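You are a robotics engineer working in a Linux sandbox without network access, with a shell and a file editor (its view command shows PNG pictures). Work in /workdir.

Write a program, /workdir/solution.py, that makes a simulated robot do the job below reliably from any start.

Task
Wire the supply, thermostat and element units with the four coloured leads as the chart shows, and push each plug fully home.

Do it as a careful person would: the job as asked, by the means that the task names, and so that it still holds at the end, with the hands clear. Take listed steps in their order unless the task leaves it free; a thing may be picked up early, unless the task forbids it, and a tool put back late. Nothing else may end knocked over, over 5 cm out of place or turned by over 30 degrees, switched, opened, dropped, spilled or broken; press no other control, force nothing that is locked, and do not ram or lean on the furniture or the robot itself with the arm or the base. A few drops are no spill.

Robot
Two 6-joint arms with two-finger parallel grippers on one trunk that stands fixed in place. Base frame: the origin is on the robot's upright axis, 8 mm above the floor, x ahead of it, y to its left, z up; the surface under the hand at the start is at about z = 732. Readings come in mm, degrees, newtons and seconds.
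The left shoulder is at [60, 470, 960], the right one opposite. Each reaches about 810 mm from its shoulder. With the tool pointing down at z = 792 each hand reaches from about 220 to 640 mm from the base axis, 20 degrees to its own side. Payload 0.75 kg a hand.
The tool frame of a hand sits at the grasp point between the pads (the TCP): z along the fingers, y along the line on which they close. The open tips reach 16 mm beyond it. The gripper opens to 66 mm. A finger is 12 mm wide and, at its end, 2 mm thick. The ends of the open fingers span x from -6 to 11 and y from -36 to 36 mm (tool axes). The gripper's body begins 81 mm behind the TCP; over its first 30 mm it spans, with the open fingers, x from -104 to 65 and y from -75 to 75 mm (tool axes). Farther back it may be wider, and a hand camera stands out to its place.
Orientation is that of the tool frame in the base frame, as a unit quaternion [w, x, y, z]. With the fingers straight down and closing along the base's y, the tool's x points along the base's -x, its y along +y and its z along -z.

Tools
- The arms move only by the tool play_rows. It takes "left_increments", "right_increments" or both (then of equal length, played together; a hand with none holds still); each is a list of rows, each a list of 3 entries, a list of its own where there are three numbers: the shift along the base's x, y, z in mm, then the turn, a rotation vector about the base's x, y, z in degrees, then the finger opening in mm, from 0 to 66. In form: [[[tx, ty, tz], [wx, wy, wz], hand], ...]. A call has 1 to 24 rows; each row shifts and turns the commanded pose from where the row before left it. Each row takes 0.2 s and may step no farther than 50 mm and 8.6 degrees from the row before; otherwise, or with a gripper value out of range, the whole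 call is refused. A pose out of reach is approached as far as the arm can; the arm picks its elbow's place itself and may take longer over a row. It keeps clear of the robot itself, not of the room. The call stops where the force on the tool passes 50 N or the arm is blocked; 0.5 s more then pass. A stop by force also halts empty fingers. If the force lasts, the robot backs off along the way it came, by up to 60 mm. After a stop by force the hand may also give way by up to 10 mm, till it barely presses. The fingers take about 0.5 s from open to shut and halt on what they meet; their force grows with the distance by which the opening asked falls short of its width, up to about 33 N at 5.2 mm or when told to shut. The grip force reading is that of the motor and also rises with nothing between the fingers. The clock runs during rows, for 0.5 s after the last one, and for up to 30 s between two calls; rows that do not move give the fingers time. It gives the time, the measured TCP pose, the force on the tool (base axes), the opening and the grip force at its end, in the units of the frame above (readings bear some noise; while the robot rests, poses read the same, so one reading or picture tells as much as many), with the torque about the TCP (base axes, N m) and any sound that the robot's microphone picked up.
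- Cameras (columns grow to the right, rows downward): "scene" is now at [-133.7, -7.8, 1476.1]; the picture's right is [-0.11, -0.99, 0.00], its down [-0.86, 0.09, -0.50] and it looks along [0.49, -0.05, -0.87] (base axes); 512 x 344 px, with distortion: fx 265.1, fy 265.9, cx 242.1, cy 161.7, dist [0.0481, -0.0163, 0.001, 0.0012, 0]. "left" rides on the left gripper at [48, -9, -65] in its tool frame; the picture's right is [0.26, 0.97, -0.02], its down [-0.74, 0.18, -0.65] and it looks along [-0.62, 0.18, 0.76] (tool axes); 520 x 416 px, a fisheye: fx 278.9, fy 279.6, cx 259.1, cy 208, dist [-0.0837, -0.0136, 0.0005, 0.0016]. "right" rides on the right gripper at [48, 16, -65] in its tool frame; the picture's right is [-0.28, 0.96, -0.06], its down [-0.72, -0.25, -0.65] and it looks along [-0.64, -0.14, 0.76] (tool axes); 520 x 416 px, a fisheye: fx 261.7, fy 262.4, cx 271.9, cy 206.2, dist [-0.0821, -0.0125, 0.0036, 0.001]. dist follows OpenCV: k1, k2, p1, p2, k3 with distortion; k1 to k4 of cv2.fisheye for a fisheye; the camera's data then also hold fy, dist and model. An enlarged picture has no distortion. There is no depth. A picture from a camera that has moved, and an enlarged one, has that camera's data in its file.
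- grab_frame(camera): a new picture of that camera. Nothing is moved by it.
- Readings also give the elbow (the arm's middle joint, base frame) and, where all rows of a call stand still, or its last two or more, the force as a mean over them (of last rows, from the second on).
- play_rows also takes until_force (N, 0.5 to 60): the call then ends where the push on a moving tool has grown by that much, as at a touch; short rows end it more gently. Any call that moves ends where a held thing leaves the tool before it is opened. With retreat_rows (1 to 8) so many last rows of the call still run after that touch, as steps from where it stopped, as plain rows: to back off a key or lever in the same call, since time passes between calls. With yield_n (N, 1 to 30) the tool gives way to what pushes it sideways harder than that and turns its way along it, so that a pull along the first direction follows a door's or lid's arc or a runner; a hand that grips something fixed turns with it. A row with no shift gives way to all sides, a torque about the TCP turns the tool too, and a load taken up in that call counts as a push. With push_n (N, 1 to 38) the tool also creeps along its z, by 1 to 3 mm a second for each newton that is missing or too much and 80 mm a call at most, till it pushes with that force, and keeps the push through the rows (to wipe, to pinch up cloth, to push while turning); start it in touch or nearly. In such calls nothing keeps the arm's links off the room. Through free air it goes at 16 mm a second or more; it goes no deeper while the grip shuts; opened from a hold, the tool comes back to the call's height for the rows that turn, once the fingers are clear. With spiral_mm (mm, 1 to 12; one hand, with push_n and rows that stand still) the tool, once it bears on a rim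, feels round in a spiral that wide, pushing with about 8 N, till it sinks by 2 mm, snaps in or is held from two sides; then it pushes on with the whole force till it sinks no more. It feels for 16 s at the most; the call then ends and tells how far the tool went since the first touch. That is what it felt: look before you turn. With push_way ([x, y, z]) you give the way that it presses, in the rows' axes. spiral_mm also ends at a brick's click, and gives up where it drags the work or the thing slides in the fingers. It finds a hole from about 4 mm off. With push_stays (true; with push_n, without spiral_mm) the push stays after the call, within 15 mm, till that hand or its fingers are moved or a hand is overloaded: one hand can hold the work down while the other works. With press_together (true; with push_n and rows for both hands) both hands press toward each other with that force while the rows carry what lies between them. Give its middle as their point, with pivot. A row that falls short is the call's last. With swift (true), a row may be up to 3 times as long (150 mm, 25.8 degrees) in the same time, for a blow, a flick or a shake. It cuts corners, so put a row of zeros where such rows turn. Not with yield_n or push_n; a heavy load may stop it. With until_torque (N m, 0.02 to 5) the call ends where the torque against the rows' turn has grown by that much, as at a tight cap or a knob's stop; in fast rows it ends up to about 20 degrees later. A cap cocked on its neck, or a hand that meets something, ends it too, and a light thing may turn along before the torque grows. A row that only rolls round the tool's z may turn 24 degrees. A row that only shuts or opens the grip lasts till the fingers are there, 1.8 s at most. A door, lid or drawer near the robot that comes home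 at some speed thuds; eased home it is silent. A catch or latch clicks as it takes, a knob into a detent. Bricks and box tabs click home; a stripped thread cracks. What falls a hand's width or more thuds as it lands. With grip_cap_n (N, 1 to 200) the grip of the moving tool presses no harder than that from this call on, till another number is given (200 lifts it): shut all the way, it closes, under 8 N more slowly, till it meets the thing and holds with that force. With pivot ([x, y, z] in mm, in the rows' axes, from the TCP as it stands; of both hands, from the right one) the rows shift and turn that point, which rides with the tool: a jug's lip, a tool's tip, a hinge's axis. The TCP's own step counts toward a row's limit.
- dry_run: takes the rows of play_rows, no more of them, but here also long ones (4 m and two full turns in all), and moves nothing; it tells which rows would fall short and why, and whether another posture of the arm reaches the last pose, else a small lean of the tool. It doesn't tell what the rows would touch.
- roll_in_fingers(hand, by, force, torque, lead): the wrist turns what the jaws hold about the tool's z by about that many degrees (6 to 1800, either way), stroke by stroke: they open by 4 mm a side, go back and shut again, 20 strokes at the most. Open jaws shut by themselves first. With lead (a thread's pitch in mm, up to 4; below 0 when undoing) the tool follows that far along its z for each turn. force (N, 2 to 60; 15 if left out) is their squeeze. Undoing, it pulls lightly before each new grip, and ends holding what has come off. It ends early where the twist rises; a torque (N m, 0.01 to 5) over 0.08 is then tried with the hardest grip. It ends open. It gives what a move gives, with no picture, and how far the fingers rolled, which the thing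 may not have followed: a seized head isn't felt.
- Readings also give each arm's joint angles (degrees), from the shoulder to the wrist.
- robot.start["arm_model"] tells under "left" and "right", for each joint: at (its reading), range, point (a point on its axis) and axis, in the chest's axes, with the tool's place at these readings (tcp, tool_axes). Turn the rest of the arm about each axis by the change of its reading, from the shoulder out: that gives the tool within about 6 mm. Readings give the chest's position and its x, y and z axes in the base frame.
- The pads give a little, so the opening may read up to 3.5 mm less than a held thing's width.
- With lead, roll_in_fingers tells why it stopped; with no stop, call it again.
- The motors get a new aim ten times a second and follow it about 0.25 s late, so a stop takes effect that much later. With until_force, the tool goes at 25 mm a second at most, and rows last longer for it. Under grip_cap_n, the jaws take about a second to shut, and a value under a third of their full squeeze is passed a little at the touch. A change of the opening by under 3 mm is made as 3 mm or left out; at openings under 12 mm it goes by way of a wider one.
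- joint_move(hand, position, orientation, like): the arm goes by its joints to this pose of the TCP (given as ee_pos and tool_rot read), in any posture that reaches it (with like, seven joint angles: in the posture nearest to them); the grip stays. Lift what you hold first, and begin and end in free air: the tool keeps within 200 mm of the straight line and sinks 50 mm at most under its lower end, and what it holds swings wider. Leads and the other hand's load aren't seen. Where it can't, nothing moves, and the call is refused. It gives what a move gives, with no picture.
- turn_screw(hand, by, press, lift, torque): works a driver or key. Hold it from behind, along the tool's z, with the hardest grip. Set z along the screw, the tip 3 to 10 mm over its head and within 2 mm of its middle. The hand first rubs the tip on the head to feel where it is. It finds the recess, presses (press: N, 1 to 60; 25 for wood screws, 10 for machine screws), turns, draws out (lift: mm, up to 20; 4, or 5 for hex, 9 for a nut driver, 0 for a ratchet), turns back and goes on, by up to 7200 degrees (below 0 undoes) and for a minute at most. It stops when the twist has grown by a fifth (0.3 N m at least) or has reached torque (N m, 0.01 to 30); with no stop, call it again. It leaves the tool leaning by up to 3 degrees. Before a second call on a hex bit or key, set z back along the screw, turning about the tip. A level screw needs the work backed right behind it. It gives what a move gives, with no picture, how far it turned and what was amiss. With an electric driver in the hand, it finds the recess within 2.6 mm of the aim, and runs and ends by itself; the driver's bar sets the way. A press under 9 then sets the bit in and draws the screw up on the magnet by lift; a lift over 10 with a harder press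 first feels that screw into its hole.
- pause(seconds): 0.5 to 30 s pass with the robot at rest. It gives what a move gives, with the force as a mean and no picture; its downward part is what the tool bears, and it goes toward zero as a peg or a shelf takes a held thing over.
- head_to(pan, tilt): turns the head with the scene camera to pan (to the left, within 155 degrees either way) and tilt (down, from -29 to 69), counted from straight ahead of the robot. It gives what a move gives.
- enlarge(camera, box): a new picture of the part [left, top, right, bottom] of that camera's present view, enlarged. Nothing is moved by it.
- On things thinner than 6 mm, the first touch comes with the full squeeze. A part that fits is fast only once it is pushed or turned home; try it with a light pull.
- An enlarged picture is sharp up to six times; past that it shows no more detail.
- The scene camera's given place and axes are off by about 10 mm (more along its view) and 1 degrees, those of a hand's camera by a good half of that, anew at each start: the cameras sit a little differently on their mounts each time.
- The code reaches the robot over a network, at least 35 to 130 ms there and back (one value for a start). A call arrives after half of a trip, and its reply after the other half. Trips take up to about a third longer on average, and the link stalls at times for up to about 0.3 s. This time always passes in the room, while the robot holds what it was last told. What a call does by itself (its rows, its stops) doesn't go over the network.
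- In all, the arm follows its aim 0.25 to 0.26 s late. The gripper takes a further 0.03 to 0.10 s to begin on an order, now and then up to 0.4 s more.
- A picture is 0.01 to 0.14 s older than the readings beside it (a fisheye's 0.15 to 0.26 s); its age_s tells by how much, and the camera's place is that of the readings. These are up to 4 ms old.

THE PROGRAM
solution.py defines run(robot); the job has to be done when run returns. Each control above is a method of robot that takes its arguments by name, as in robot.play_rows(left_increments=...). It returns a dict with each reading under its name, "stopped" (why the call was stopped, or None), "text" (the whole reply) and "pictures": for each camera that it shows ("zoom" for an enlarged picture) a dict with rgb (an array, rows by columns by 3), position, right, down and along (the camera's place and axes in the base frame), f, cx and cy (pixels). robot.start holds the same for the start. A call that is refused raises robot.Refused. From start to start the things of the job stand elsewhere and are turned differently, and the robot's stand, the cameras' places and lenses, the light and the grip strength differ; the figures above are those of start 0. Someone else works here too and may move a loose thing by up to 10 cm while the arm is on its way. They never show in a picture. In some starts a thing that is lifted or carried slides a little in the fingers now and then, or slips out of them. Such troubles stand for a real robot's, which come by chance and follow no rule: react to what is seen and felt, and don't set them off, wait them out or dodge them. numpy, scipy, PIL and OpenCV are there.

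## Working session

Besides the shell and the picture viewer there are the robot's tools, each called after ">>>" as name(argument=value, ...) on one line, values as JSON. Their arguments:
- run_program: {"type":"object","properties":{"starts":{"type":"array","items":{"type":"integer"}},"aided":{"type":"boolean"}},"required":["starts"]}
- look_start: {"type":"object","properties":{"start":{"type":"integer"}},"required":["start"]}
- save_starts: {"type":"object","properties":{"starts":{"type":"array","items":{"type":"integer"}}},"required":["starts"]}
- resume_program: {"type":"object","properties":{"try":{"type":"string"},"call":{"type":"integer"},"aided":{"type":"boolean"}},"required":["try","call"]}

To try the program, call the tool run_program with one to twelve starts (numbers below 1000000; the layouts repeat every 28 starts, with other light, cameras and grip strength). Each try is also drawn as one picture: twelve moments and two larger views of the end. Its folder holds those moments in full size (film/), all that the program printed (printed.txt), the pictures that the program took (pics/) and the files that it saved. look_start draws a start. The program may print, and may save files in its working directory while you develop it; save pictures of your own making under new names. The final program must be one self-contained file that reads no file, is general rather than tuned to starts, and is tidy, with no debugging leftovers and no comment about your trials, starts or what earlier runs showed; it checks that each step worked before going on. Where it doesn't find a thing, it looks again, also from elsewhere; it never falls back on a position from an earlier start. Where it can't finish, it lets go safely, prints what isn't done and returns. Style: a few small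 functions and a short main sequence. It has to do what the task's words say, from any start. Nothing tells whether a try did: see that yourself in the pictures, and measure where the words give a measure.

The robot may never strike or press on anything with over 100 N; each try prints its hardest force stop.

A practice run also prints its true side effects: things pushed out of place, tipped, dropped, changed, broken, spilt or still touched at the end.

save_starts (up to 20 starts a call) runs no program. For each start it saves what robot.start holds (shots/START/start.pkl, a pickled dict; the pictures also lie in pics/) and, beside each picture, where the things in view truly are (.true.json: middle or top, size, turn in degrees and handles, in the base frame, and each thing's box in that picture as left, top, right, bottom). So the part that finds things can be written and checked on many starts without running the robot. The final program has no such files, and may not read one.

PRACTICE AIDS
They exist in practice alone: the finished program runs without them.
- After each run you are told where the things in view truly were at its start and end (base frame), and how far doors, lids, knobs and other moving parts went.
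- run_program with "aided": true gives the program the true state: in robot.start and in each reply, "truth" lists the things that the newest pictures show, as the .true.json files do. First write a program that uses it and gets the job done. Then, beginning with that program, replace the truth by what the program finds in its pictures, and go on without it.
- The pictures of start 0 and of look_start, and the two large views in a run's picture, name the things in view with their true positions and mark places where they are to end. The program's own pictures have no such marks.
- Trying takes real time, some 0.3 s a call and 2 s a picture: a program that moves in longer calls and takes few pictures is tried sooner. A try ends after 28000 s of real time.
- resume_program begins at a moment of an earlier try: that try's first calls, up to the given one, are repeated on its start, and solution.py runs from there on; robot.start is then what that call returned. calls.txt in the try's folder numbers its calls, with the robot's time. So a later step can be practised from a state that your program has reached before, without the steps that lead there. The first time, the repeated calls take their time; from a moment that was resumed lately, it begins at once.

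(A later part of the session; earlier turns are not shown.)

```bash
cd /workdir && wc -l src/*.py && cat src/10_core.py src/20_rig.py
```

```text
  302 src/10_core.py
  150 src/20_rig.py
  131 src/30_plug.py
   90 src/40_table.py
  220 src/50_plan.py
  313 src/60_act.py
 1206 total
"""Wire the supply, thermostat and element units with the four leads as the chart shows.

Lengths are in mm, angles in degrees, forces in newtons; a pose is a 4 x 4 matrix.
"""
import itertools
from collections import namedtuple

import cv2
import numpy as np
from numpy.linalg import inv, norm
from scipy.ndimage import gaussian_filter
from scipy.optimize import least_squares, linear_sum_assignment
from scipy.sparse.csgraph import dijkstra, minimum_spanning_tree
from scipy.spatial.transform import Rotation


class Setback(Exception):
    """A step did not come out as meant."""


# ---------------------------------------------------------------- geometry

def pose(position=(0, 0, 0), axes=np.eye(3)):
    result = np.eye(4)
    result[:3, :3], result[:3, 3] = axes, position
    return result


def shift(x=0.0, y=0.0, z=0.0):
    return pose((x, y, z))


def turn(axis, angle):
    """The pose that turns about axis 0, 1 or 2."""
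    a, b = (axis + 1) % 3, (axis + 2) % 3
    result = np.eye(4)
    result[a, a] = result[b, b] = np.cos(np.radians(angle))
    result[b, a] = np.sin(np.radians(angle))
    result[a, b] = -result[b, a]
    return result


def nudge(values):
    """The pose of a shift and a rotation vector."""
    return pose(values[:3], cv2.Rodrigues(np.radians(values[3:6]))[0])


def difference(to, start):
    """The shift and rotation vector, in base axes, that lead from one pose to another."""
    spin = Rotation.from_matrix(to[:3, :3] @ start[:3, :3].T).as_rotvec(degrees=True)
    return np.r_[to[:3, 3] - start[:3, 3], spin]


def apply(frame, points):
    return np.asarray(points, float) @ frame[:3, :3].T + frame[:3, 3]


def heading(vector):
    return np.degrees(np.arctan2(vector[1], vector[0]))


def lattice(xs, ys, zs):
    """All points with these coordinates; an axis with one value is left out of the shape."""
    return np.stack(np.meshgrid(xs, ys, zs, indexing="ij"), -1).squeeze().astype(float)


# ---------------------------------------------------------------- arm kinematics

JOINT_AXES = (2, 1, 1, 2, 1, 2)
LINKS = [shift(), shift(59.5, 0, 300), shift(z=200), shift(z=100), shift(z=104.7), shift(z=95)]
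UPPER_ARM, ELBOW_OFFSET, FOREARM, HAND = 305.84, 11.218, 300.0, 199.7
REACH = 598.0                                          # shoulder to wrist
STIFFNESS = np.array([1.5, 3.0, 3.0, 1.5, 1.5, 0.6])   # N m a degree
PLAY = np.array([0.10, 0.75, 0.38, 0.06, 0.2, 0.08])   # lead of the aim that overcomes friction
BIAS = np.array([0, -0.25, -0.05, 0, 0, 0])            # lead of the aim in the middle of that play


def forward(shoulder, joints):
    """The tool's pose, and its Jacobian in metres and radians."""
    frame, origins, axes = pose(shoulder), [], []
    for axis, angle, link in zip(JOINT_AXES, joints, LINKS):
        origins.append(frame[:3, 3])
        axes.append(frame[:3, axis])
        frame = frame @ turn(axis, angle) @ link
    return frame, np.hstack([np.cross(axes, frame[:3, 3] - origins) / 1000, axes]).T


def wrist_of(tool):
    return tool[:3, 3] - HAND * tool[:3, 2]


def inverse(shoulder, tool):
    """The elbow-up joint angles for a pose of the tool."""
    wrist = wrist_of(tool) - shoulder
    span = min(norm(wrist), UPPER_ARM + FOREARM - 0.01)
    slope = np.degrees(np.arccos(wrist[2] / norm(wrist)))
    lift, drop = (np.degrees(np.arccos((a * a + span * span - b * b) / (2 * a * span)))
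                  for a, b in ((UPPER_ARM, FOREARM), (FOREARM, UPPER_ARM)))
    upper, fore = slope - lift - ELBOW_OFFSET, slope + drop
    hand = (turn(2, heading(wrist)) @ turn(1, fore)).T @ tool
    return np.array([heading(wrist), upper, fore - upper, heading(hand[:, 2]),
                     np.degrees(np.arccos(hand[2, 2])), heading([-hand[2, 0], hand[2, 1]])])


# ---------------------------------------------------------------- cameras

class Picture:
    """An enlarged picture, which has no distortion, and where it was taken from."""

    def __init__(self, data, camera):
        self.rgb, self.focus, self.centre = data["rgb"], data["f"], (data["cx"], data["cy"])
        self.camera, self.joints, self.read = camera, camera.joints(), camera_pose(data)
        self.pose = camera.corrected(self.read, self.joints, camera.errors)

    def project(self, points, place=None):
        local = apply(inv(self.pose if place is None else place), points)
        return local[..., :2] / np.maximum(local[..., 2:], 1) * self.focus + self.centre

    def zoom(self, place):
        """Pixels a millimetre at a pose."""
        return self.focus / norm((place - self.pose)[:3, 3])

    def sample(self, image, points):
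        """The values of an image of this picture at a two-dimensional array of points."""
        pixels = self.project(points).astype(np.float32)
        return cv2.remap(image, pixels[..., 0], pixels[..., 1], cv2.INTER_LINEAR)

    def grey(self):
        return cv2.cvtColor(self.rgb, cv2.COLOR_RGB2GRAY).astype(np.float32)


def camera_pose(data):
    axes = Rotation.from_matrix(np.c_[data["right"], data["down"], data["along"]])
    return pose(data["position"], axes.as_matrix())


class Head:
    """The scene camera; its errors are those of its place on the mount."""
    spread = np.array([8, 8, 14, 1, 1, 1.0])

    def __init__(self, robot):
        self.robot, self.name, self.errors = robot, "scene", np.zeros(6)
        robot.head_to(pan=0, tilt=50)
        self.lens = robot.grab_frame(camera="scene")["pictures"]["scene"]

    def joints(self):
        return None

    def corrected(self, read, joints, errors):
        return read @ nudge(errors)

    def eye(self):
        return self.corrected(camera_pose(self.lens), None, self.errors)


def frame_pixels(camera, points):
    """Where points lie in a camera's whole, distorted view."""
    local, lens = apply(inv(camera.eye()), np.reshape(points, (-1, 3))), camera.lens
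    aside = norm(local[:, :2], axis=1, keepdims=True) + 1e-9
    angle = np.minimum(np.arctan2(aside, local[:, 2:]), 0.95)
    radius = angle if lens.get("model") == "fisheye" else np.tan(angle)
    radius = radius * (1 + lens.get("dist", [0])[0] * radius ** 2)
    return local[:, :2] / aside * radius * lens["f"] + (lens["cx"], lens["cy"])


def look(camera, points):
    """A picture enlarged on these points."""
    pixels, size = frame_pixels(camera, points), np.array(camera.lens["rgb"].shape[1::-1])
    low = np.clip(pixels.min(0), 0, size - 30)
    high = np.clip(pixels.max(0), low + 30, size)
    reply = camera.robot.enlarge(camera=camera.name, box=[int(v) for v in (*low, *high)])
    return Picture(reply["pictures"]["zoom"], camera)


# ---------------------------------------------------------------- arms

class Arm:
    """An arm and its camera; its errors are six joint offsets and the camera's place."""
    spread = np.array([0.7, 0.7, 0.7, 2.5, 2.5, 2.5, 5, 5, 5, 0.5, 0.5, 0.5])

    def __init__(self, robot, name):
        self.robot, self.name, self.reply = robot, name, robot.start
        self.side = 1 if name == "left" else -1
        self.shoulder = np.add(robot.start["arm_model"][name]["point"][1],
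                               robot.start["chest position"])
        self.lens = robot.grab_frame(camera=name)["pictures"][name]
        self.mount = inv(self.reading()) @ camera_pose(self.lens)
        self.errors, self.opening = np.zeros(12), 66.0
        self.aim, self.trim, self.origin = self.reading(), np.zeros(3), self.reading()

    def value(self, key):
        return np.array(self.reply[f"{self.name}_{key}"], float)

    def reading(self):
        return pose(self.value("ee_pos"),
                    Rotation.from_quat(np.roll(self.value("tool_rot"), -1)).as_matrix())

    def joints(self):
        return inverse(self.shoulder, self.reading())

    def tool(self):
        """Where the tool truly is."""
        return forward(self.shoulder, self.joints() + self.errors[:6])[0]

    def corrected(self, read, joints, errors):
        true, told = (forward(self.shoulder, q)[0] for q in (joints + errors[:6], joints))
        return true @ inv(told) @ read @ nudge(errors[6:])

    def eye(self):
        return self.tool() @ self.mount @ nudge(self.errors[6:])

    def aim_for(self, goal, way=None, push=0.0):
        """The pose to command for a true one: it leads by what friction and the push take up."""
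        wanted = inverse(self.shoulder, goal) - self.errors[:6]
        travel, give = wanted - self.joints(), 0
        if way is not None:
            jacobian = forward(self.shoulder, wanted)[1]
            travel = np.degrees(np.linalg.solve(jacobian, np.r_[way * 0.005, 0, 0, 0]))
            give = jacobian[:3].T @ way * push / STIFFNESS
        return forward(self.shoulder, wanted + BIAS + PLAY * np.clip(travel / 0.1, -1, 1) + give)[0]

    def move(self, goal, opening=None, step=30.0):
        """Go to a true pose through free air."""
        self.opening = self.opening if opening is None else opening
        poses = self.path(self.aim_for(goal), step)
        self.play(poses + poses[-1:] * 2)
        drift = nudge(0.5 * difference(self.felt_aim(), self.aim))
        self.aim = pose(self.aim[:3, 3] + drift[:3, 3], (drift @ self.aim)[:3, :3])
        self.trim = np.zeros(3)

    def advance(self, goal, way, push=0.0):
        """Take one short step to a true pose, pushing along its way."""
        self.play(self.path(shift(*self.trim) @ self.aim_for(goal, way, push), 8))

    def glide(self, goal, way, length):
        """Come to a true pose along a straight way, steering by the readings."""
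        for left in np.linspace(length, 0, 1 + round(length / 2.5)):
            stage = shift(*-way * left) @ goal
            self.advance(stage, way)
            self.trim += 0.55 * np.clip(difference(stage, self.tool())[:3], -4, 4)

    def relax(self):
        """Stop pressing on anything."""
        self.play(self.path(forward(self.shoulder, self.joints() + BIAS)[0], 12))

    def grip(self, opening):
        self.opening, self.origin = opening, self.origin if opening else self.tool()
        self.play([self.aim] * 2)
        return float(self.value("width"))

    def swing(self, start, end):
        """The turn about the vertical between two poses, the way round that the joints allow."""
        return (inverse(self.shoulder, end) - inverse(self.shoulder, start)) @ (1, 0, 0, 0, 0, -1)

    def path(self, end, step):
        """Poses on a straight line from the aim."""
        swing = self.swing(self.aim, end)
        change = difference(end, pose(self.aim[:3, 3], (turn(2, swing) @ self.aim)[:3, :3]))
        rest = turn(2, -swing)[:3, :3] @ change[3:]
        count = 1 + int(max(norm(change[:3]) / step, norm(rest + (0, 0, swing)) / 7.5))
        poses = []
        for part in np.arange(1, count + 1) / count:
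            tool = turn(2, swing * part) @ nudge(np.r_[0, 0, 0, rest * part]) @ self.aim
            tool[:3, 3] = self.aim[:3, 3] + change[:3] * part
            wrist = wrist_of(tool) - self.shoulder
            tool[:3, 3] -= wrist * max(0, 1 - (REACH + 6) / norm(wrist))
            poses.append(tool)
        return poses

    def play(self, poses):
        steps = [difference(b, a) for a, b in zip([self.aim] + poses, poses)]
        rows = [[s[:3].tolist(), s[3:].tolist(), float(self.opening)] for s in steps]
        for first in range(0, len(rows), 24):
            self.reply = self.robot.play_rows(**{f"{self.name}_increments": rows[first:first + 24]})
            if self.reply["stopped"] or "out of reach" in self.reply["text"]:
                self.aim = self.reading()
                raise Setback(self.reply["stopped"] or f"the {self.name} arm fell short")
        self.aim = poses[-1]

    def felt_aim(self):
        """The commanded pose, reckoned from the motors' effort while nothing is touched."""
        tool, jacobian = forward(self.shoulder, self.joints())
        force = self.reply.get(f"{self.name}_mean force", self.value("ft_force"))
        lever = (wrist_of(tool) - tool[:3, 3]) / 1000
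        wrench = np.r_[force, np.cross(lever, force) + self.value("moment")]
        return forward(self.shoulder, self.joints() - jacobian.T @ wrench / STIFFNESS)[0]

    def reaches(self, tool):
        joints = inverse(self.shoulder, tool) - self.errors[:6]
        return (230 < norm(wrist_of(tool) - self.shoulder) < REACH - 8 and abs(joints[3]) < 100
                and 12 < joints[4] < 118 and abs(joints[5]) < 165)


def hand_pose(yaw, tilt, lean=0.0):
    """Fingers down, the camera looking along yaw; tilt swings them ahead, lean to the left."""
    return turn(2, yaw) @ turn(0, lean) @ turn(1, 180 - tilt)


def park(arm):
    arm.move(shift(270, 335 * arm.side, 980) @ hand_pose(0, 0), 40, step=45)


# ---------------------------------------------------------------- the units and their sockets

UNIT_PLACES = np.array([1, 1, 1, 0, 0, -1, -1, -1])
SOCKET_PLACES = np.array([45, 0, -45, 25, -25, 45, 0, -45])   # from the middle of the unit
SOCKET_NAMES = ("supply L", "supply N", "supply E", "thermostat IN", "thermostat OUT",
                "element L", "element N", "element E")
DISC_RADIUS, SOCKET_HEIGHT = 9.0, 44.0

Sighting = namedtuple("Sighting", "picture sockets pixels")


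class Rig:
    """The row of units. Its frame lies mid-way along the sockets, x pointing into them."""
    spread = np.array([30, 30, 30, 5, 10, 0.05])

    def __init__(self, values):
        self.values, (self.yaw, self.spacing, self.scale) = np.array(values), values[3:]
        self.frame = shift(*values[:3]) @ turn(2, self.yaw)
        self.places = UNIT_PLACES * self.spacing + SOCKET_PLACES * self.scale
        self.points = apply(self.frame, lattice(0, self.places, 0))
        self.table, self.way = values[2] - SOCKET_HEIGHT, self.frame[:3, 0]

    def socket(self, index):
        return self.frame @ shift(y=self.places[index])


def find_discs(picture, frame, half_width, half_height):
    """The points of an upright plane at which the picture shows a socket's dark disc."""
    grid = apply(frame, lattice(0, np.arange(-half_width, half_width, 0.7),
                                np.arange(-half_height, half_height, 0.7)))
    flat = np.log(picture.sample(picture.grey(), grid) + 8)
    radius = norm(np.mgrid[-17:18, -17:18], axis=0) * 0.7
    model = (radius > DISC_RADIUS) + 0.35 * (abs(radius - 2.7) < 0.7)
    model = cv2.GaussianBlur((model - model.mean()).astype(np.float32), (0, 0), 1.2)
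    match = cv2.matchTemplate(flat, model, cv2.TM_CCOEFF_NORMED)
    contrast = cv2.matchTemplate(flat, model - model.mean(), cv2.TM_CCORR) / (model ** 2).sum()
    peaks = (match == cv2.dilate(match, np.ones((25, 25)))) & (match > 0.76) & (contrast > 0.25)
    return grid[17:-17, 17:-17][peaks][np.argsort(-match[peaks])]


def disc_centre(picture, frame):
    """The exact middle of the disc that shows near a frame's origin, or None."""
    angles = np.linspace(0, 2 * np.pi, 90, endpoint=False)
    spokes = np.c_[0 * angles, np.cos(angles), np.sin(angles)]
    terms = np.c_[spokes + (1, 0, 0), np.cos(2 * angles), np.sin(2 * angles)]
    radii = np.linspace(0.65, 1.35, 100) * DISC_RADIUS
    for _ in range(2):
        shades = picture.sample(picture.grey(), apply(frame, spokes[:, None] * radii[:, None]))
        rim = radii[np.gradient(cv2.GaussianBlur(shades, (25, 3), 0), axis=1).argmax(1)]
        fit = least_squares(lambda v: terms @ v - rim, [np.median(rim), 0, 0, 0, 0],
                            lambda v: terms.copy(), loss="cauchy", f_scale=0.15)
        frame = frame @ shift(0, *fit.x[1:3])
    return frame[:3, 3] if np.mean(abs(fit.fun) < 0.25) > 0.7 else None


def sight(picture, rig, sockets, slack):
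    """Measure a group of sockets that shows within slack of its expected place, or None."""
    expected = rig.points[sockets]
    middle = pose(expected.mean(0), rig.frame[:3, :3])
    found = find_discs(picture, middle, np.ptp(rig.places[sockets]) / 2 + slack + 15, slack + 15)
    for offset in sorted(found - expected[0], key=norm):
        gaps = norm(found - (expected + offset)[:, None], axis=2)
        if gaps.min(1).max() < 3 + 0.2 * slack:
            centres = [disc_centre(picture, pose(p, middle[:3, :3])) for p in found[gaps.argmin(1)]]
            if all(centre is not None for centre in centres):
                return Sighting(picture, sockets, picture.project(centres))
    return None


def adjust(rig, cameras, sightings):
    """Fit the rig's place and the errors of the cameras and arms to all sightings."""
    parts = np.cumsum([6] + [len(camera.errors) for camera in cameras])[:-1]
    spread = np.concatenate([Rig.spread] + [camera.spread for camera in cameras])
    prior = np.r_[rig.values, np.zeros(len(spread) - 6)]

    def misfit(values):
        place, *errors = np.split(values, parts)
        points, result = Rig(place).points, [(values - prior) / spread]
        for picture, sockets, pixels in sightings:
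            eye = picture.camera.corrected(picture.read, picture.joints,
                                           errors[cameras.index(picture.camera)])
            noise = picture.focus * (0.0005 + 0.1 / norm(points[sockets[0]] - eye[:3, 3]))
            result.append((picture.project(points[sockets], eye) - pixels).ravel() / noise)
        return np.concatenate(result)

    start = np.concatenate([rig.values] + [camera.errors for camera in cameras])
    fit = least_squares(misfit, start, x_scale=spread, max_nfev=6)
    place, *errors = np.split(fit.x, parts)
    for camera, values in zip(cameras, errors):
        camera.errors = values
    return Rig(place), np.sqrt(np.mean(fit.fun[len(spread):] ** 2))


def find_rig(head):
    """A first estimate of the rig from the row of eight discs in the scene camera's view."""
    for x, half_width in ((510, 360), (450, 330), (580, 330), (510, 460)):
        plane = shift(x, 0, 780)
        picture = look(head, apply(plane, lattice(0, (-half_width, half_width), (-80, 80))))
        found = find_discs(picture, plane, half_width + 20, 160)[:8]
        if len(found) < 8:
            continue
        found = found[np.argsort(-found[:, 1])]
        pixels, usual = picture.project(found), np.r_[found.mean(0)[:2], 785, 0, 165, 0.97]
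        fit = least_squares(lambda v: np.r_[(picture.project(Rig(v).points) - pixels).ravel(),
                                            (v - usual) / (200, 200, 15, 20, 3, 0.05)], usual)
        if abs(fit.fun[:16]).max() < 2.5:
            return Rig(fit.x)
    raise Setback("the eight sockets are not in view")


# Unit looked at (1 the arm's own, 0 the middle one), yaw, tilt, lean, distance, and the angle
# by which the unit lies ahead of the fingers' direction; for the left arm.
VIEWS = ((1, 0, 35, 0, 300, 10), (1, -45, 30, 0, 280, 10), (0, -50, 35, 0, 400, 15),
         (0, -20, 40, 0, 260, 10), (0, 10, 15, -10, 330, 45), (1, 38, 30, 0, 270, 12),
         (1, 10, 45, 25, 320, 10), (1, -20, 5, 10, 230, 38), (1, 15, 25, -22, 270, 24),
         (1, 25, 10, -20, 220, 38), (1, 0, 20, 0, 170, 40), (0, 0, 15, -20, 180, 40))


def sight_units(camera, rig, units, slack):
    """Sightings of those of the units that lie in the camera's view."""
    size, result = np.array(camera.lens["rgb"].shape[1::-1]), []
    for unit in units:
        sockets = np.flatnonzero(UNIT_PLACES == unit)
        if norm(frame_pixels(camera, rig.points[sockets]) / size - 0.5, axis=1).max() < 0.45:
            margin = lattice(0, (-1, 1), (-1, 1)).reshape(-1, 1, 3) * (slack + 15)
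            result.append(sight(look(camera, rig.points[sockets] + margin), rig, sockets, slack))
    return [sighting for sighting in result if sighting]


def calibrate(head, arms):
    """Look at the sockets from many sides to learn their places and the robot's own errors."""
    rig = find_rig(head)
    sightings = sight_units(head, rig, (1, 0, -1), 15)
    for arm in arms:
        views = 0
        for unit, yaw, tilt, lean, distance, ahead in VIEWS:
            tool = hand_pose(rig.yaw + yaw * arm.side, tilt, lean * arm.side)
            target = shift(*arm.mount[:3, 3]) @ turn(1, -ahead) @ shift(z=distance)
            middle = apply(rig.frame, (0, unit * arm.side * rig.spacing, 0))
            arm.move(shift(*(middle - (tool @ target)[:3, 3])) @ tool, 66, step=40)
            seen = sight_units(arm, rig, (arm.side, 0), (50, 25, 25, 12)[min(views, 3)])
            if seen:
                views, sightings = views + 1, sightings + seen
                rig, scatter = adjust(rig, [head] + arms, sightings)
        park(arm)
        if views < 6 or scatter > 4:
            raise Setback(f"the {arm.name} camera did not see the sockets well enough")
    return rig
```

```bash
cd /workdir && cat src/60_act.py
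```

```text
# ---------------------------------------------------------------- handling the leads

TRAVEL_HEIGHT, CARRY_HEIGHT = 175.0, 92.0   # of the tool above the table
PUSH_LIMIT, GIVE_LIMIT = 34.0, 76.0         # of a push, and of how far the arm yields under it
SEARCH = [(0, 0)] * 3 + [(radius * np.sin(angle), radius * np.cos(angle))
                         for radius, count in ((1.6, 6), (3.2, 8))
                         for angle in np.linspace(np.pi, -np.pi, count, endpoint=False)]


def at_height(job, tool, height):
    return shift(z=job.rig.table + height - tool[2, 3]) @ tool


def aloft(job, arm, tool, height):
    """A pose brought to a height, or as near to that as the arm reaches."""
    while height > 80 and not arm.reaches(at_height(job, tool, height)):
        height -= 15
    return at_height(job, tool, height)


def see_plug(job, picture, colour, guess, spread):
    """The exact pose of a plug that a picture shows near a guess, or None."""
    shade = tint(picture, tuned(job.palette, colour, picture, guess)[colour])
    plug, match = fit_plug(picture, shade, guess, np.array(spread, float), job.rig.scale)
    return plug if match > 0.28 else None


def see_cord(job, picture, colour, guess):
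    """The exact pose of a piece of cord that a picture shows near a guess, or None. As it may be
    in the air, it is sought along the scene camera's line of sight."""
    sight_line, found = (job.head.eye() - guess)[:3, 3], []
    for height in range(-4, 60, 12):
        spot = shift(*sight_line * height / sight_line[2]) @ guess
        grid = apply(spot, lattice(np.arange(-40, 41), np.arange(-40, 41), 0))
        plan = Plan(grid, flatten(picture, grid), tuned(job.palette, colour, picture, spot))
        cord = plan.cord(colour, spot[:3, 3])
        if cord is not None:
            cord = cord @ turn(2, 180 * (cord[:, 0] @ guess[:, 0] < 0))
            found.append((norm((cord - spot)[:3, 3]) + height / 5, cord))
    return min(found, key=lambda pair: pair[0])[1] if found else None


def locate(job, move):
    """Where to grip the plug or cord, as the hand's camera now sees it from just above."""
    picture = look(move.arm, apply(move.spot, lattice((-42, 42), (-32, 32), (0, 25 * bool(move.gap)))))
    spot = (see_cord(job, picture, move.end.colour, move.spot) if move.gap else
            see_plug(job, picture, move.end.colour, move.spot, (4, 4, 0.8, 8, 5, 10)))
    limits = (40, 40, 40) if move.gap else (14, 14, 30)
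    if spot is None or np.any(abs(difference(spot, move.spot))[[0, 1, 5]] > limits):
        raise Setback(f"the {move.end.colour} lead no longer lies where it was seen")
    height = max(job.rig.table + 5, spot[2, 3] - 15) if move.gap else job.rig.table + 7
    return shift(*spot[:2, 3], height) @ turn(2, heading(spot[:, 0]))


def close_on(job, arm, tool, opening):
    """Lower the open fingers to a pose and shut them; give the width of what they hold."""
    arm.move(shift(z=19) @ tool, opening)
    arm.glide(tool, np.array([0, 0, -1.0]), 12.5)
    return arm.grip(0) / job.rig.scale


def take(job, move):
    """Grip a plug or a cord; a plug is gripped anew, higher up, if more than it was caught."""
    arm, above = move.arm, hover(move.spot, move.stance)
    arm.move(aloft(job, arm, above, TRAVEL_HEIGHT), WIDE, step=45)
    arm.move(above)
    tool = locate(job, move) @ move.stance
    width = close_on(job, arm, tool, 15 + 12 * abs(move.stance[0, 1]) if move.gap else NARROW)
    if not move.gap and width > 13.6:
        arm.grip(NARROW)
        width = close_on(job, arm, shift(z=3.5) @ tool, NARROW)
    if not (width < 4.5 if move.gap else 11.3 < width < 14.9):
        arm.grip(NARROW)
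        raise Setback("the fingers did not close on what they should")


def draw_out(job, plan, move):
    """Draw a gripped plug back from under any cord that lies across it."""
    if not move.gap and clearance(plan, move.end, range(0, 34, 2), 0) < 3:
        tool = shift(*move.spot[:3, :3] @ (-36, 0, 4)) @ move.arm.tool()
        if fits(job, move.arm, tool, NARROW):
            move.arm.move(tool, step=10)


def haul(job, move, anchor):
    """Swing a gripped cord up over its plugged end and down to the side. That draws a plug which
    hangs over the table's edge up onto it, and does not push it back."""
    arm, radius = move.arm, min(norm(move.spot[:3, 3] - anchor) - 58, 215)
    side = np.sign(job.rig.points[move.end.socket][1] - anchor[1])
    yaw = heading(-arm.tool()[:, 0])
    arm.move(at_height(job, arm.tool(), CARRY_HEIGHT), step=20)
    for angle in (0, 30, 60, 85):
        place = anchor + (job.rig.frame @ turn(0, -side * angle))[:3, :3] @ (-75, 0, radius)
        outward = heading(place - arm.shoulder)
        tool = shift(*place) @ turn(2, outward) @ turn(1, -30) @ hand_pose(yaw - outward, 0)
        if arm.reaches(tool):
            arm.move(tool, step=15)


def carry(job, arm, goal):
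    """Lift what the hand holds over the other cords, and bring it down at a goal. It is turned
    only where the hand is clear of the units and the slack is far from the table's edge."""
    width, tool = arm.value("width"), at_height(job, arm.tool(), CARRY_HEIGHT)
    x, y, _ = apply(inv(job.rig.frame), tool[:3, 3])
    inward = job.rig.frame[:3, :3] @ (np.clip(x, -115, -75) - x, min(240 - y, 0), 0)
    stages = [tool] + [stage for stage in (shift(*part * inward) @ tool for part in (1, 0.7, 0.4))
                       if arm.reaches(stage) and inward.any()][:1]
    for stage in stages + [at_height(job, goal, CARRY_HEIGHT), goal]:
        arm.move(stage, step=20)
        if arm.value("width") < 0.5 * width - 0.5:
            raise Setback("the lead slipped from the fingers")


def held_stance(job, arm, colour, stance):
    """How the hand stands on the plug that it holds, as its camera sees it, or None."""
    guess = arm.tool() @ inv(stance)
    picture = look(arm, apply(guess, lattice((-34, 28), (-14, 14), (-11, 11))))
    plug = see_plug(job, picture, colour, guess, (2.5, 0.6, 1.8, 1.5, 8, 0.8))
    return None if plug is None else squared(inv(plug) @ arm.tool())


def rocking(job, socket, step):
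    """A slight tilt about a socket, another way at each step, which keeps a pin from binding."""
    angle, middle = np.radians(100 * step), job.rig.socket(socket)
    return middle @ turn(1, -0.7 - 1.4 * np.cos(angle)) @ turn(2, 1.4 * np.sin(angle)) @ inv(middle)


def push_home(job, arm, socket, goal):
    """Push along a socket, harder and rocking while it resists; give whether the plug snapped in,
    and how deep its pin is."""
    def place():
        return (arm.tool() - goal)[:3] @ tip @ job.rig.frame[:3, :3] + (pin, 0, 0)

    way, pin = job.rig.way, PIN * job.rig.scale
    tip = np.r_[np.add(PAD, 30 * way @ goal[:3, :3]), 1]
    give = norm((arm.aim_for(goal, way, 1) - arm.aim_for(goal, way))[:3, 3])
    aside, stalls, snapped = place()[1:], 0, False
    for _ in range(40):
        depth = place()[0]
        if 3.5 < depth < 9:
            aside = place()[1:]
        if stalls > (19 if depth > 4 else 2) or depth > pin + 5:
            break
        rock = stalls > 2 and not snapped
        stage = shift(*job.rig.frame[:3, :3] @ (depth - pin + (1 if rock else 2.5), *aside)) @ goal
        push = min(2.5 * stalls, GIVE_LIMIT / give, 10 if snapped else PUSH_LIMIT)
        try:
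            arm.advance(rocking(job, socket, stalls) @ stage if rock else stage, way, push)
        except Setback:
            stalls = np.inf
        if snapped and place()[0] < depth + 0.7:
            break
        snapped = snapped or "snap" in str(arm.reply.get("heard"))
        stalls += place()[0] < depth + 1.5
    return snapped, place()[0]


def insert(job, arm, socket, stance):
    """Bring the held plug to its socket, feel for the hole and push; tell whether the pin is in."""
    rig = job.rig
    carry(job, arm, seat(job, arm, socket, stance) @ shift(-45) @ stance)
    for offset in SEARCH:
        stance = held_stance(job, arm, job.wiring[socket], stance)
        plug = None if stance is None else seat(job, arm, socket, stance, margin=0)
        if plug is None:
            return False
        touch = shift(*rig.frame[:3, :3] @ (-PIN * rig.scale, *offset)) @ plug @ stance
        arm.move(shift(*-20 * rig.way) @ touch)
        arm.glide(touch, rig.way, 15)
        snapped, depth = push_home(job, arm, socket, plug @ stance)
        if snapped:
            job.home.add(socket)
        if snapped or depth > 6:
            job.filled.add(socket)
        arm.relax()
        if socket in job.filled:
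            return True
        arm.move(shift(*-22 * rig.way) @ arm.tool(), step=12)
    return False


def make(job, plan, move):
    """Take a lead's end, and either plug it in or lay it where that can be done next."""
    job.tried.append(move)
    take(job, move)
    for anchor in anchors(job, move.end.colour):
        ahead, aside, _ = (anchor - move.end.place) @ job.rig.frame[:3, :3]
        if move.end.plug is None and ahead > 200 and abs(aside) < 120:
            return haul(job, move, anchor)
    draw_out(job, plan, move)
    if not (move.direct and insert(job, move.arm, move.end.socket, squared(move.stance))):
        carry(job, move.arm, shift(z=3) @ resting_place(job, plan, move) @ move.stance)


def press_again(job, socket, gap):
    """Take a plug that is in its socket, by the look of it gap mm short of home, and push it on."""
    home = seated(job, socket)
    arms = sorted(job.arms, key=lambda arm: norm(home[:3, 3] - arm.shoulder))
    for arm, lean, tilt in itertools.product(arms, (14, 0, 25), (34, 27, 20)):
        tool = home @ shift(-gap) @ hand_pose(0, tilt, -lean * arm.side) @ inv(shift(*PAD))
        if fits(job, arm, tool, NARROW, socket):
            arm.move(aloft(job, arm, tool, TRAVEL_HEIGHT), NARROW, step=45)
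            if close_on(job, arm, tool, NARROW + 4) < 11.3:
                break
            if push_home(job, arm, socket, shift(*gap * job.rig.way) @ arm.tool())[0] or gap < 0.3:
                job.home.add(socket)
            arm.relax()
            return
    raise Setback(f"the plug in {SOCKET_NAMES[socket]} could not be gripped")


def withdraw(job, arm):
    """Let go, first lowering what hangs in the air, and clear the view. A hand that a cord holds
    back returns to where it last shut, since the cord was slack there."""
    tool = arm.tool()
    height, depth = tool[2, 3] - job.rig.table, (job.rig.points[0] - tool[:3, 3]) @ job.rig.way
    if height > TRAVEL_HEIGHT + 20:
        return
    if arm.opening < 1 < arm.value("width") and depth > 45 and height > 32:
        arm.move(at_height(job, tool, 26))
    arm.grip(min(arm.value("width") + 18, 30))
    try:
        arm.move(shift(*-38 * (height < 70) * tool[:3, 2]) @ arm.tool(), step=10)
        arm.move(aloft(job, arm, arm.tool(), TRAVEL_HEIGHT), 66, step=25)
        park(arm)
    except Setback:
        if arm.opening > WIDE:
            arm.move(at_height(job, arm.origin, 75), step=20)
        raise


# ---------------------------------------------------------------- the whole job

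ROUNDS = 45


def check_sockets(job):
    """Look at the filled sockets; give those whose plugs are not home, each with how far it lacks."""
    proud = {}
    for unit in set(UNIT_PLACES[sorted(job.filled)]):
        sockets, around = np.flatnonzero(UNIT_PLACES == unit), lattice((-60, 0), (-15, 15), (-10, 20))
        picture = look(job.head, [apply(job.rig.socket(i), around) for i in sockets])
        for socket in job.filled.intersection(sockets):
            home = seated(job, socket)
            plug = see_plug(job, picture, job.wiring[socket], home, (5, 0.4, 0.2, 15, 1, 1))
            gap = np.inf if plug is None else (home - plug)[:3, 3] @ job.rig.way
            if gap > 1.5:
                job.home.discard(socket)
            if plug is None:
                job.filled.discard(socket)
            elif socket not in job.home:
                proud[socket] = gap
    return proud


def survey_by_hands(job):
    """A plan of the table from the hands' cameras, which see it from other sides."""
    for arm in job.arms:
        arm.move(job.rig.frame @ shift(-215, 185 * arm.side, 330) @ hand_pose(0, 4), 66, step=45)
    plan = survey(job.arms[::-1], job.rig, job.palette)
    for arm in job.arms:
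        park(arm)
    return plan


def work(job):
    """Do the next thing that is needed; tell whether there was any."""
    for arm in job.arms:
        withdraw(job, arm)
    proud = check_sockets(job)
    if proud:
        press_again(job, *proud.popitem())
        return True
    if len(job.home) == len(job.wiring):
        return False
    plan = survey([job.head] * 2, job.rig, job.palette)
    move = next_move(job, plan)
    if move is None:
        plan = survey_by_hands(job)
        move = next_move(job, plan)
    if move is not None:
        make(job, plan, move)
    return move is not None


def wire(job, troubles):
    """Work until nothing is left to do, and leave the hands clear."""
    for _ in range(ROUNDS):
        try:
            if not work(job):
                return
        except troubles as trouble:
            print(f"Trying again: {trouble}.")
    for arm in job.arms:
        withdraw(job, arm)
    check_sockets(job)


def run(robot):
    troubles, home = (Setback, robot.Refused), set()
    try:
        arms = [Arm(robot, "left"), Arm(robot, "right")]
        for arm in arms:
            park(arm)
        job = Job(Head(robot), arms)
        home = job.home
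        wire(job, troubles)
    except troubles as trouble:
        print(f"Stopped: {trouble}.")
    missing = [name for socket, name in enumerate(SOCKET_NAMES) if socket not in home]
    print(f"Not plugged home: {', '.join(missing)}." if missing else "All eight plugs are home.")
```

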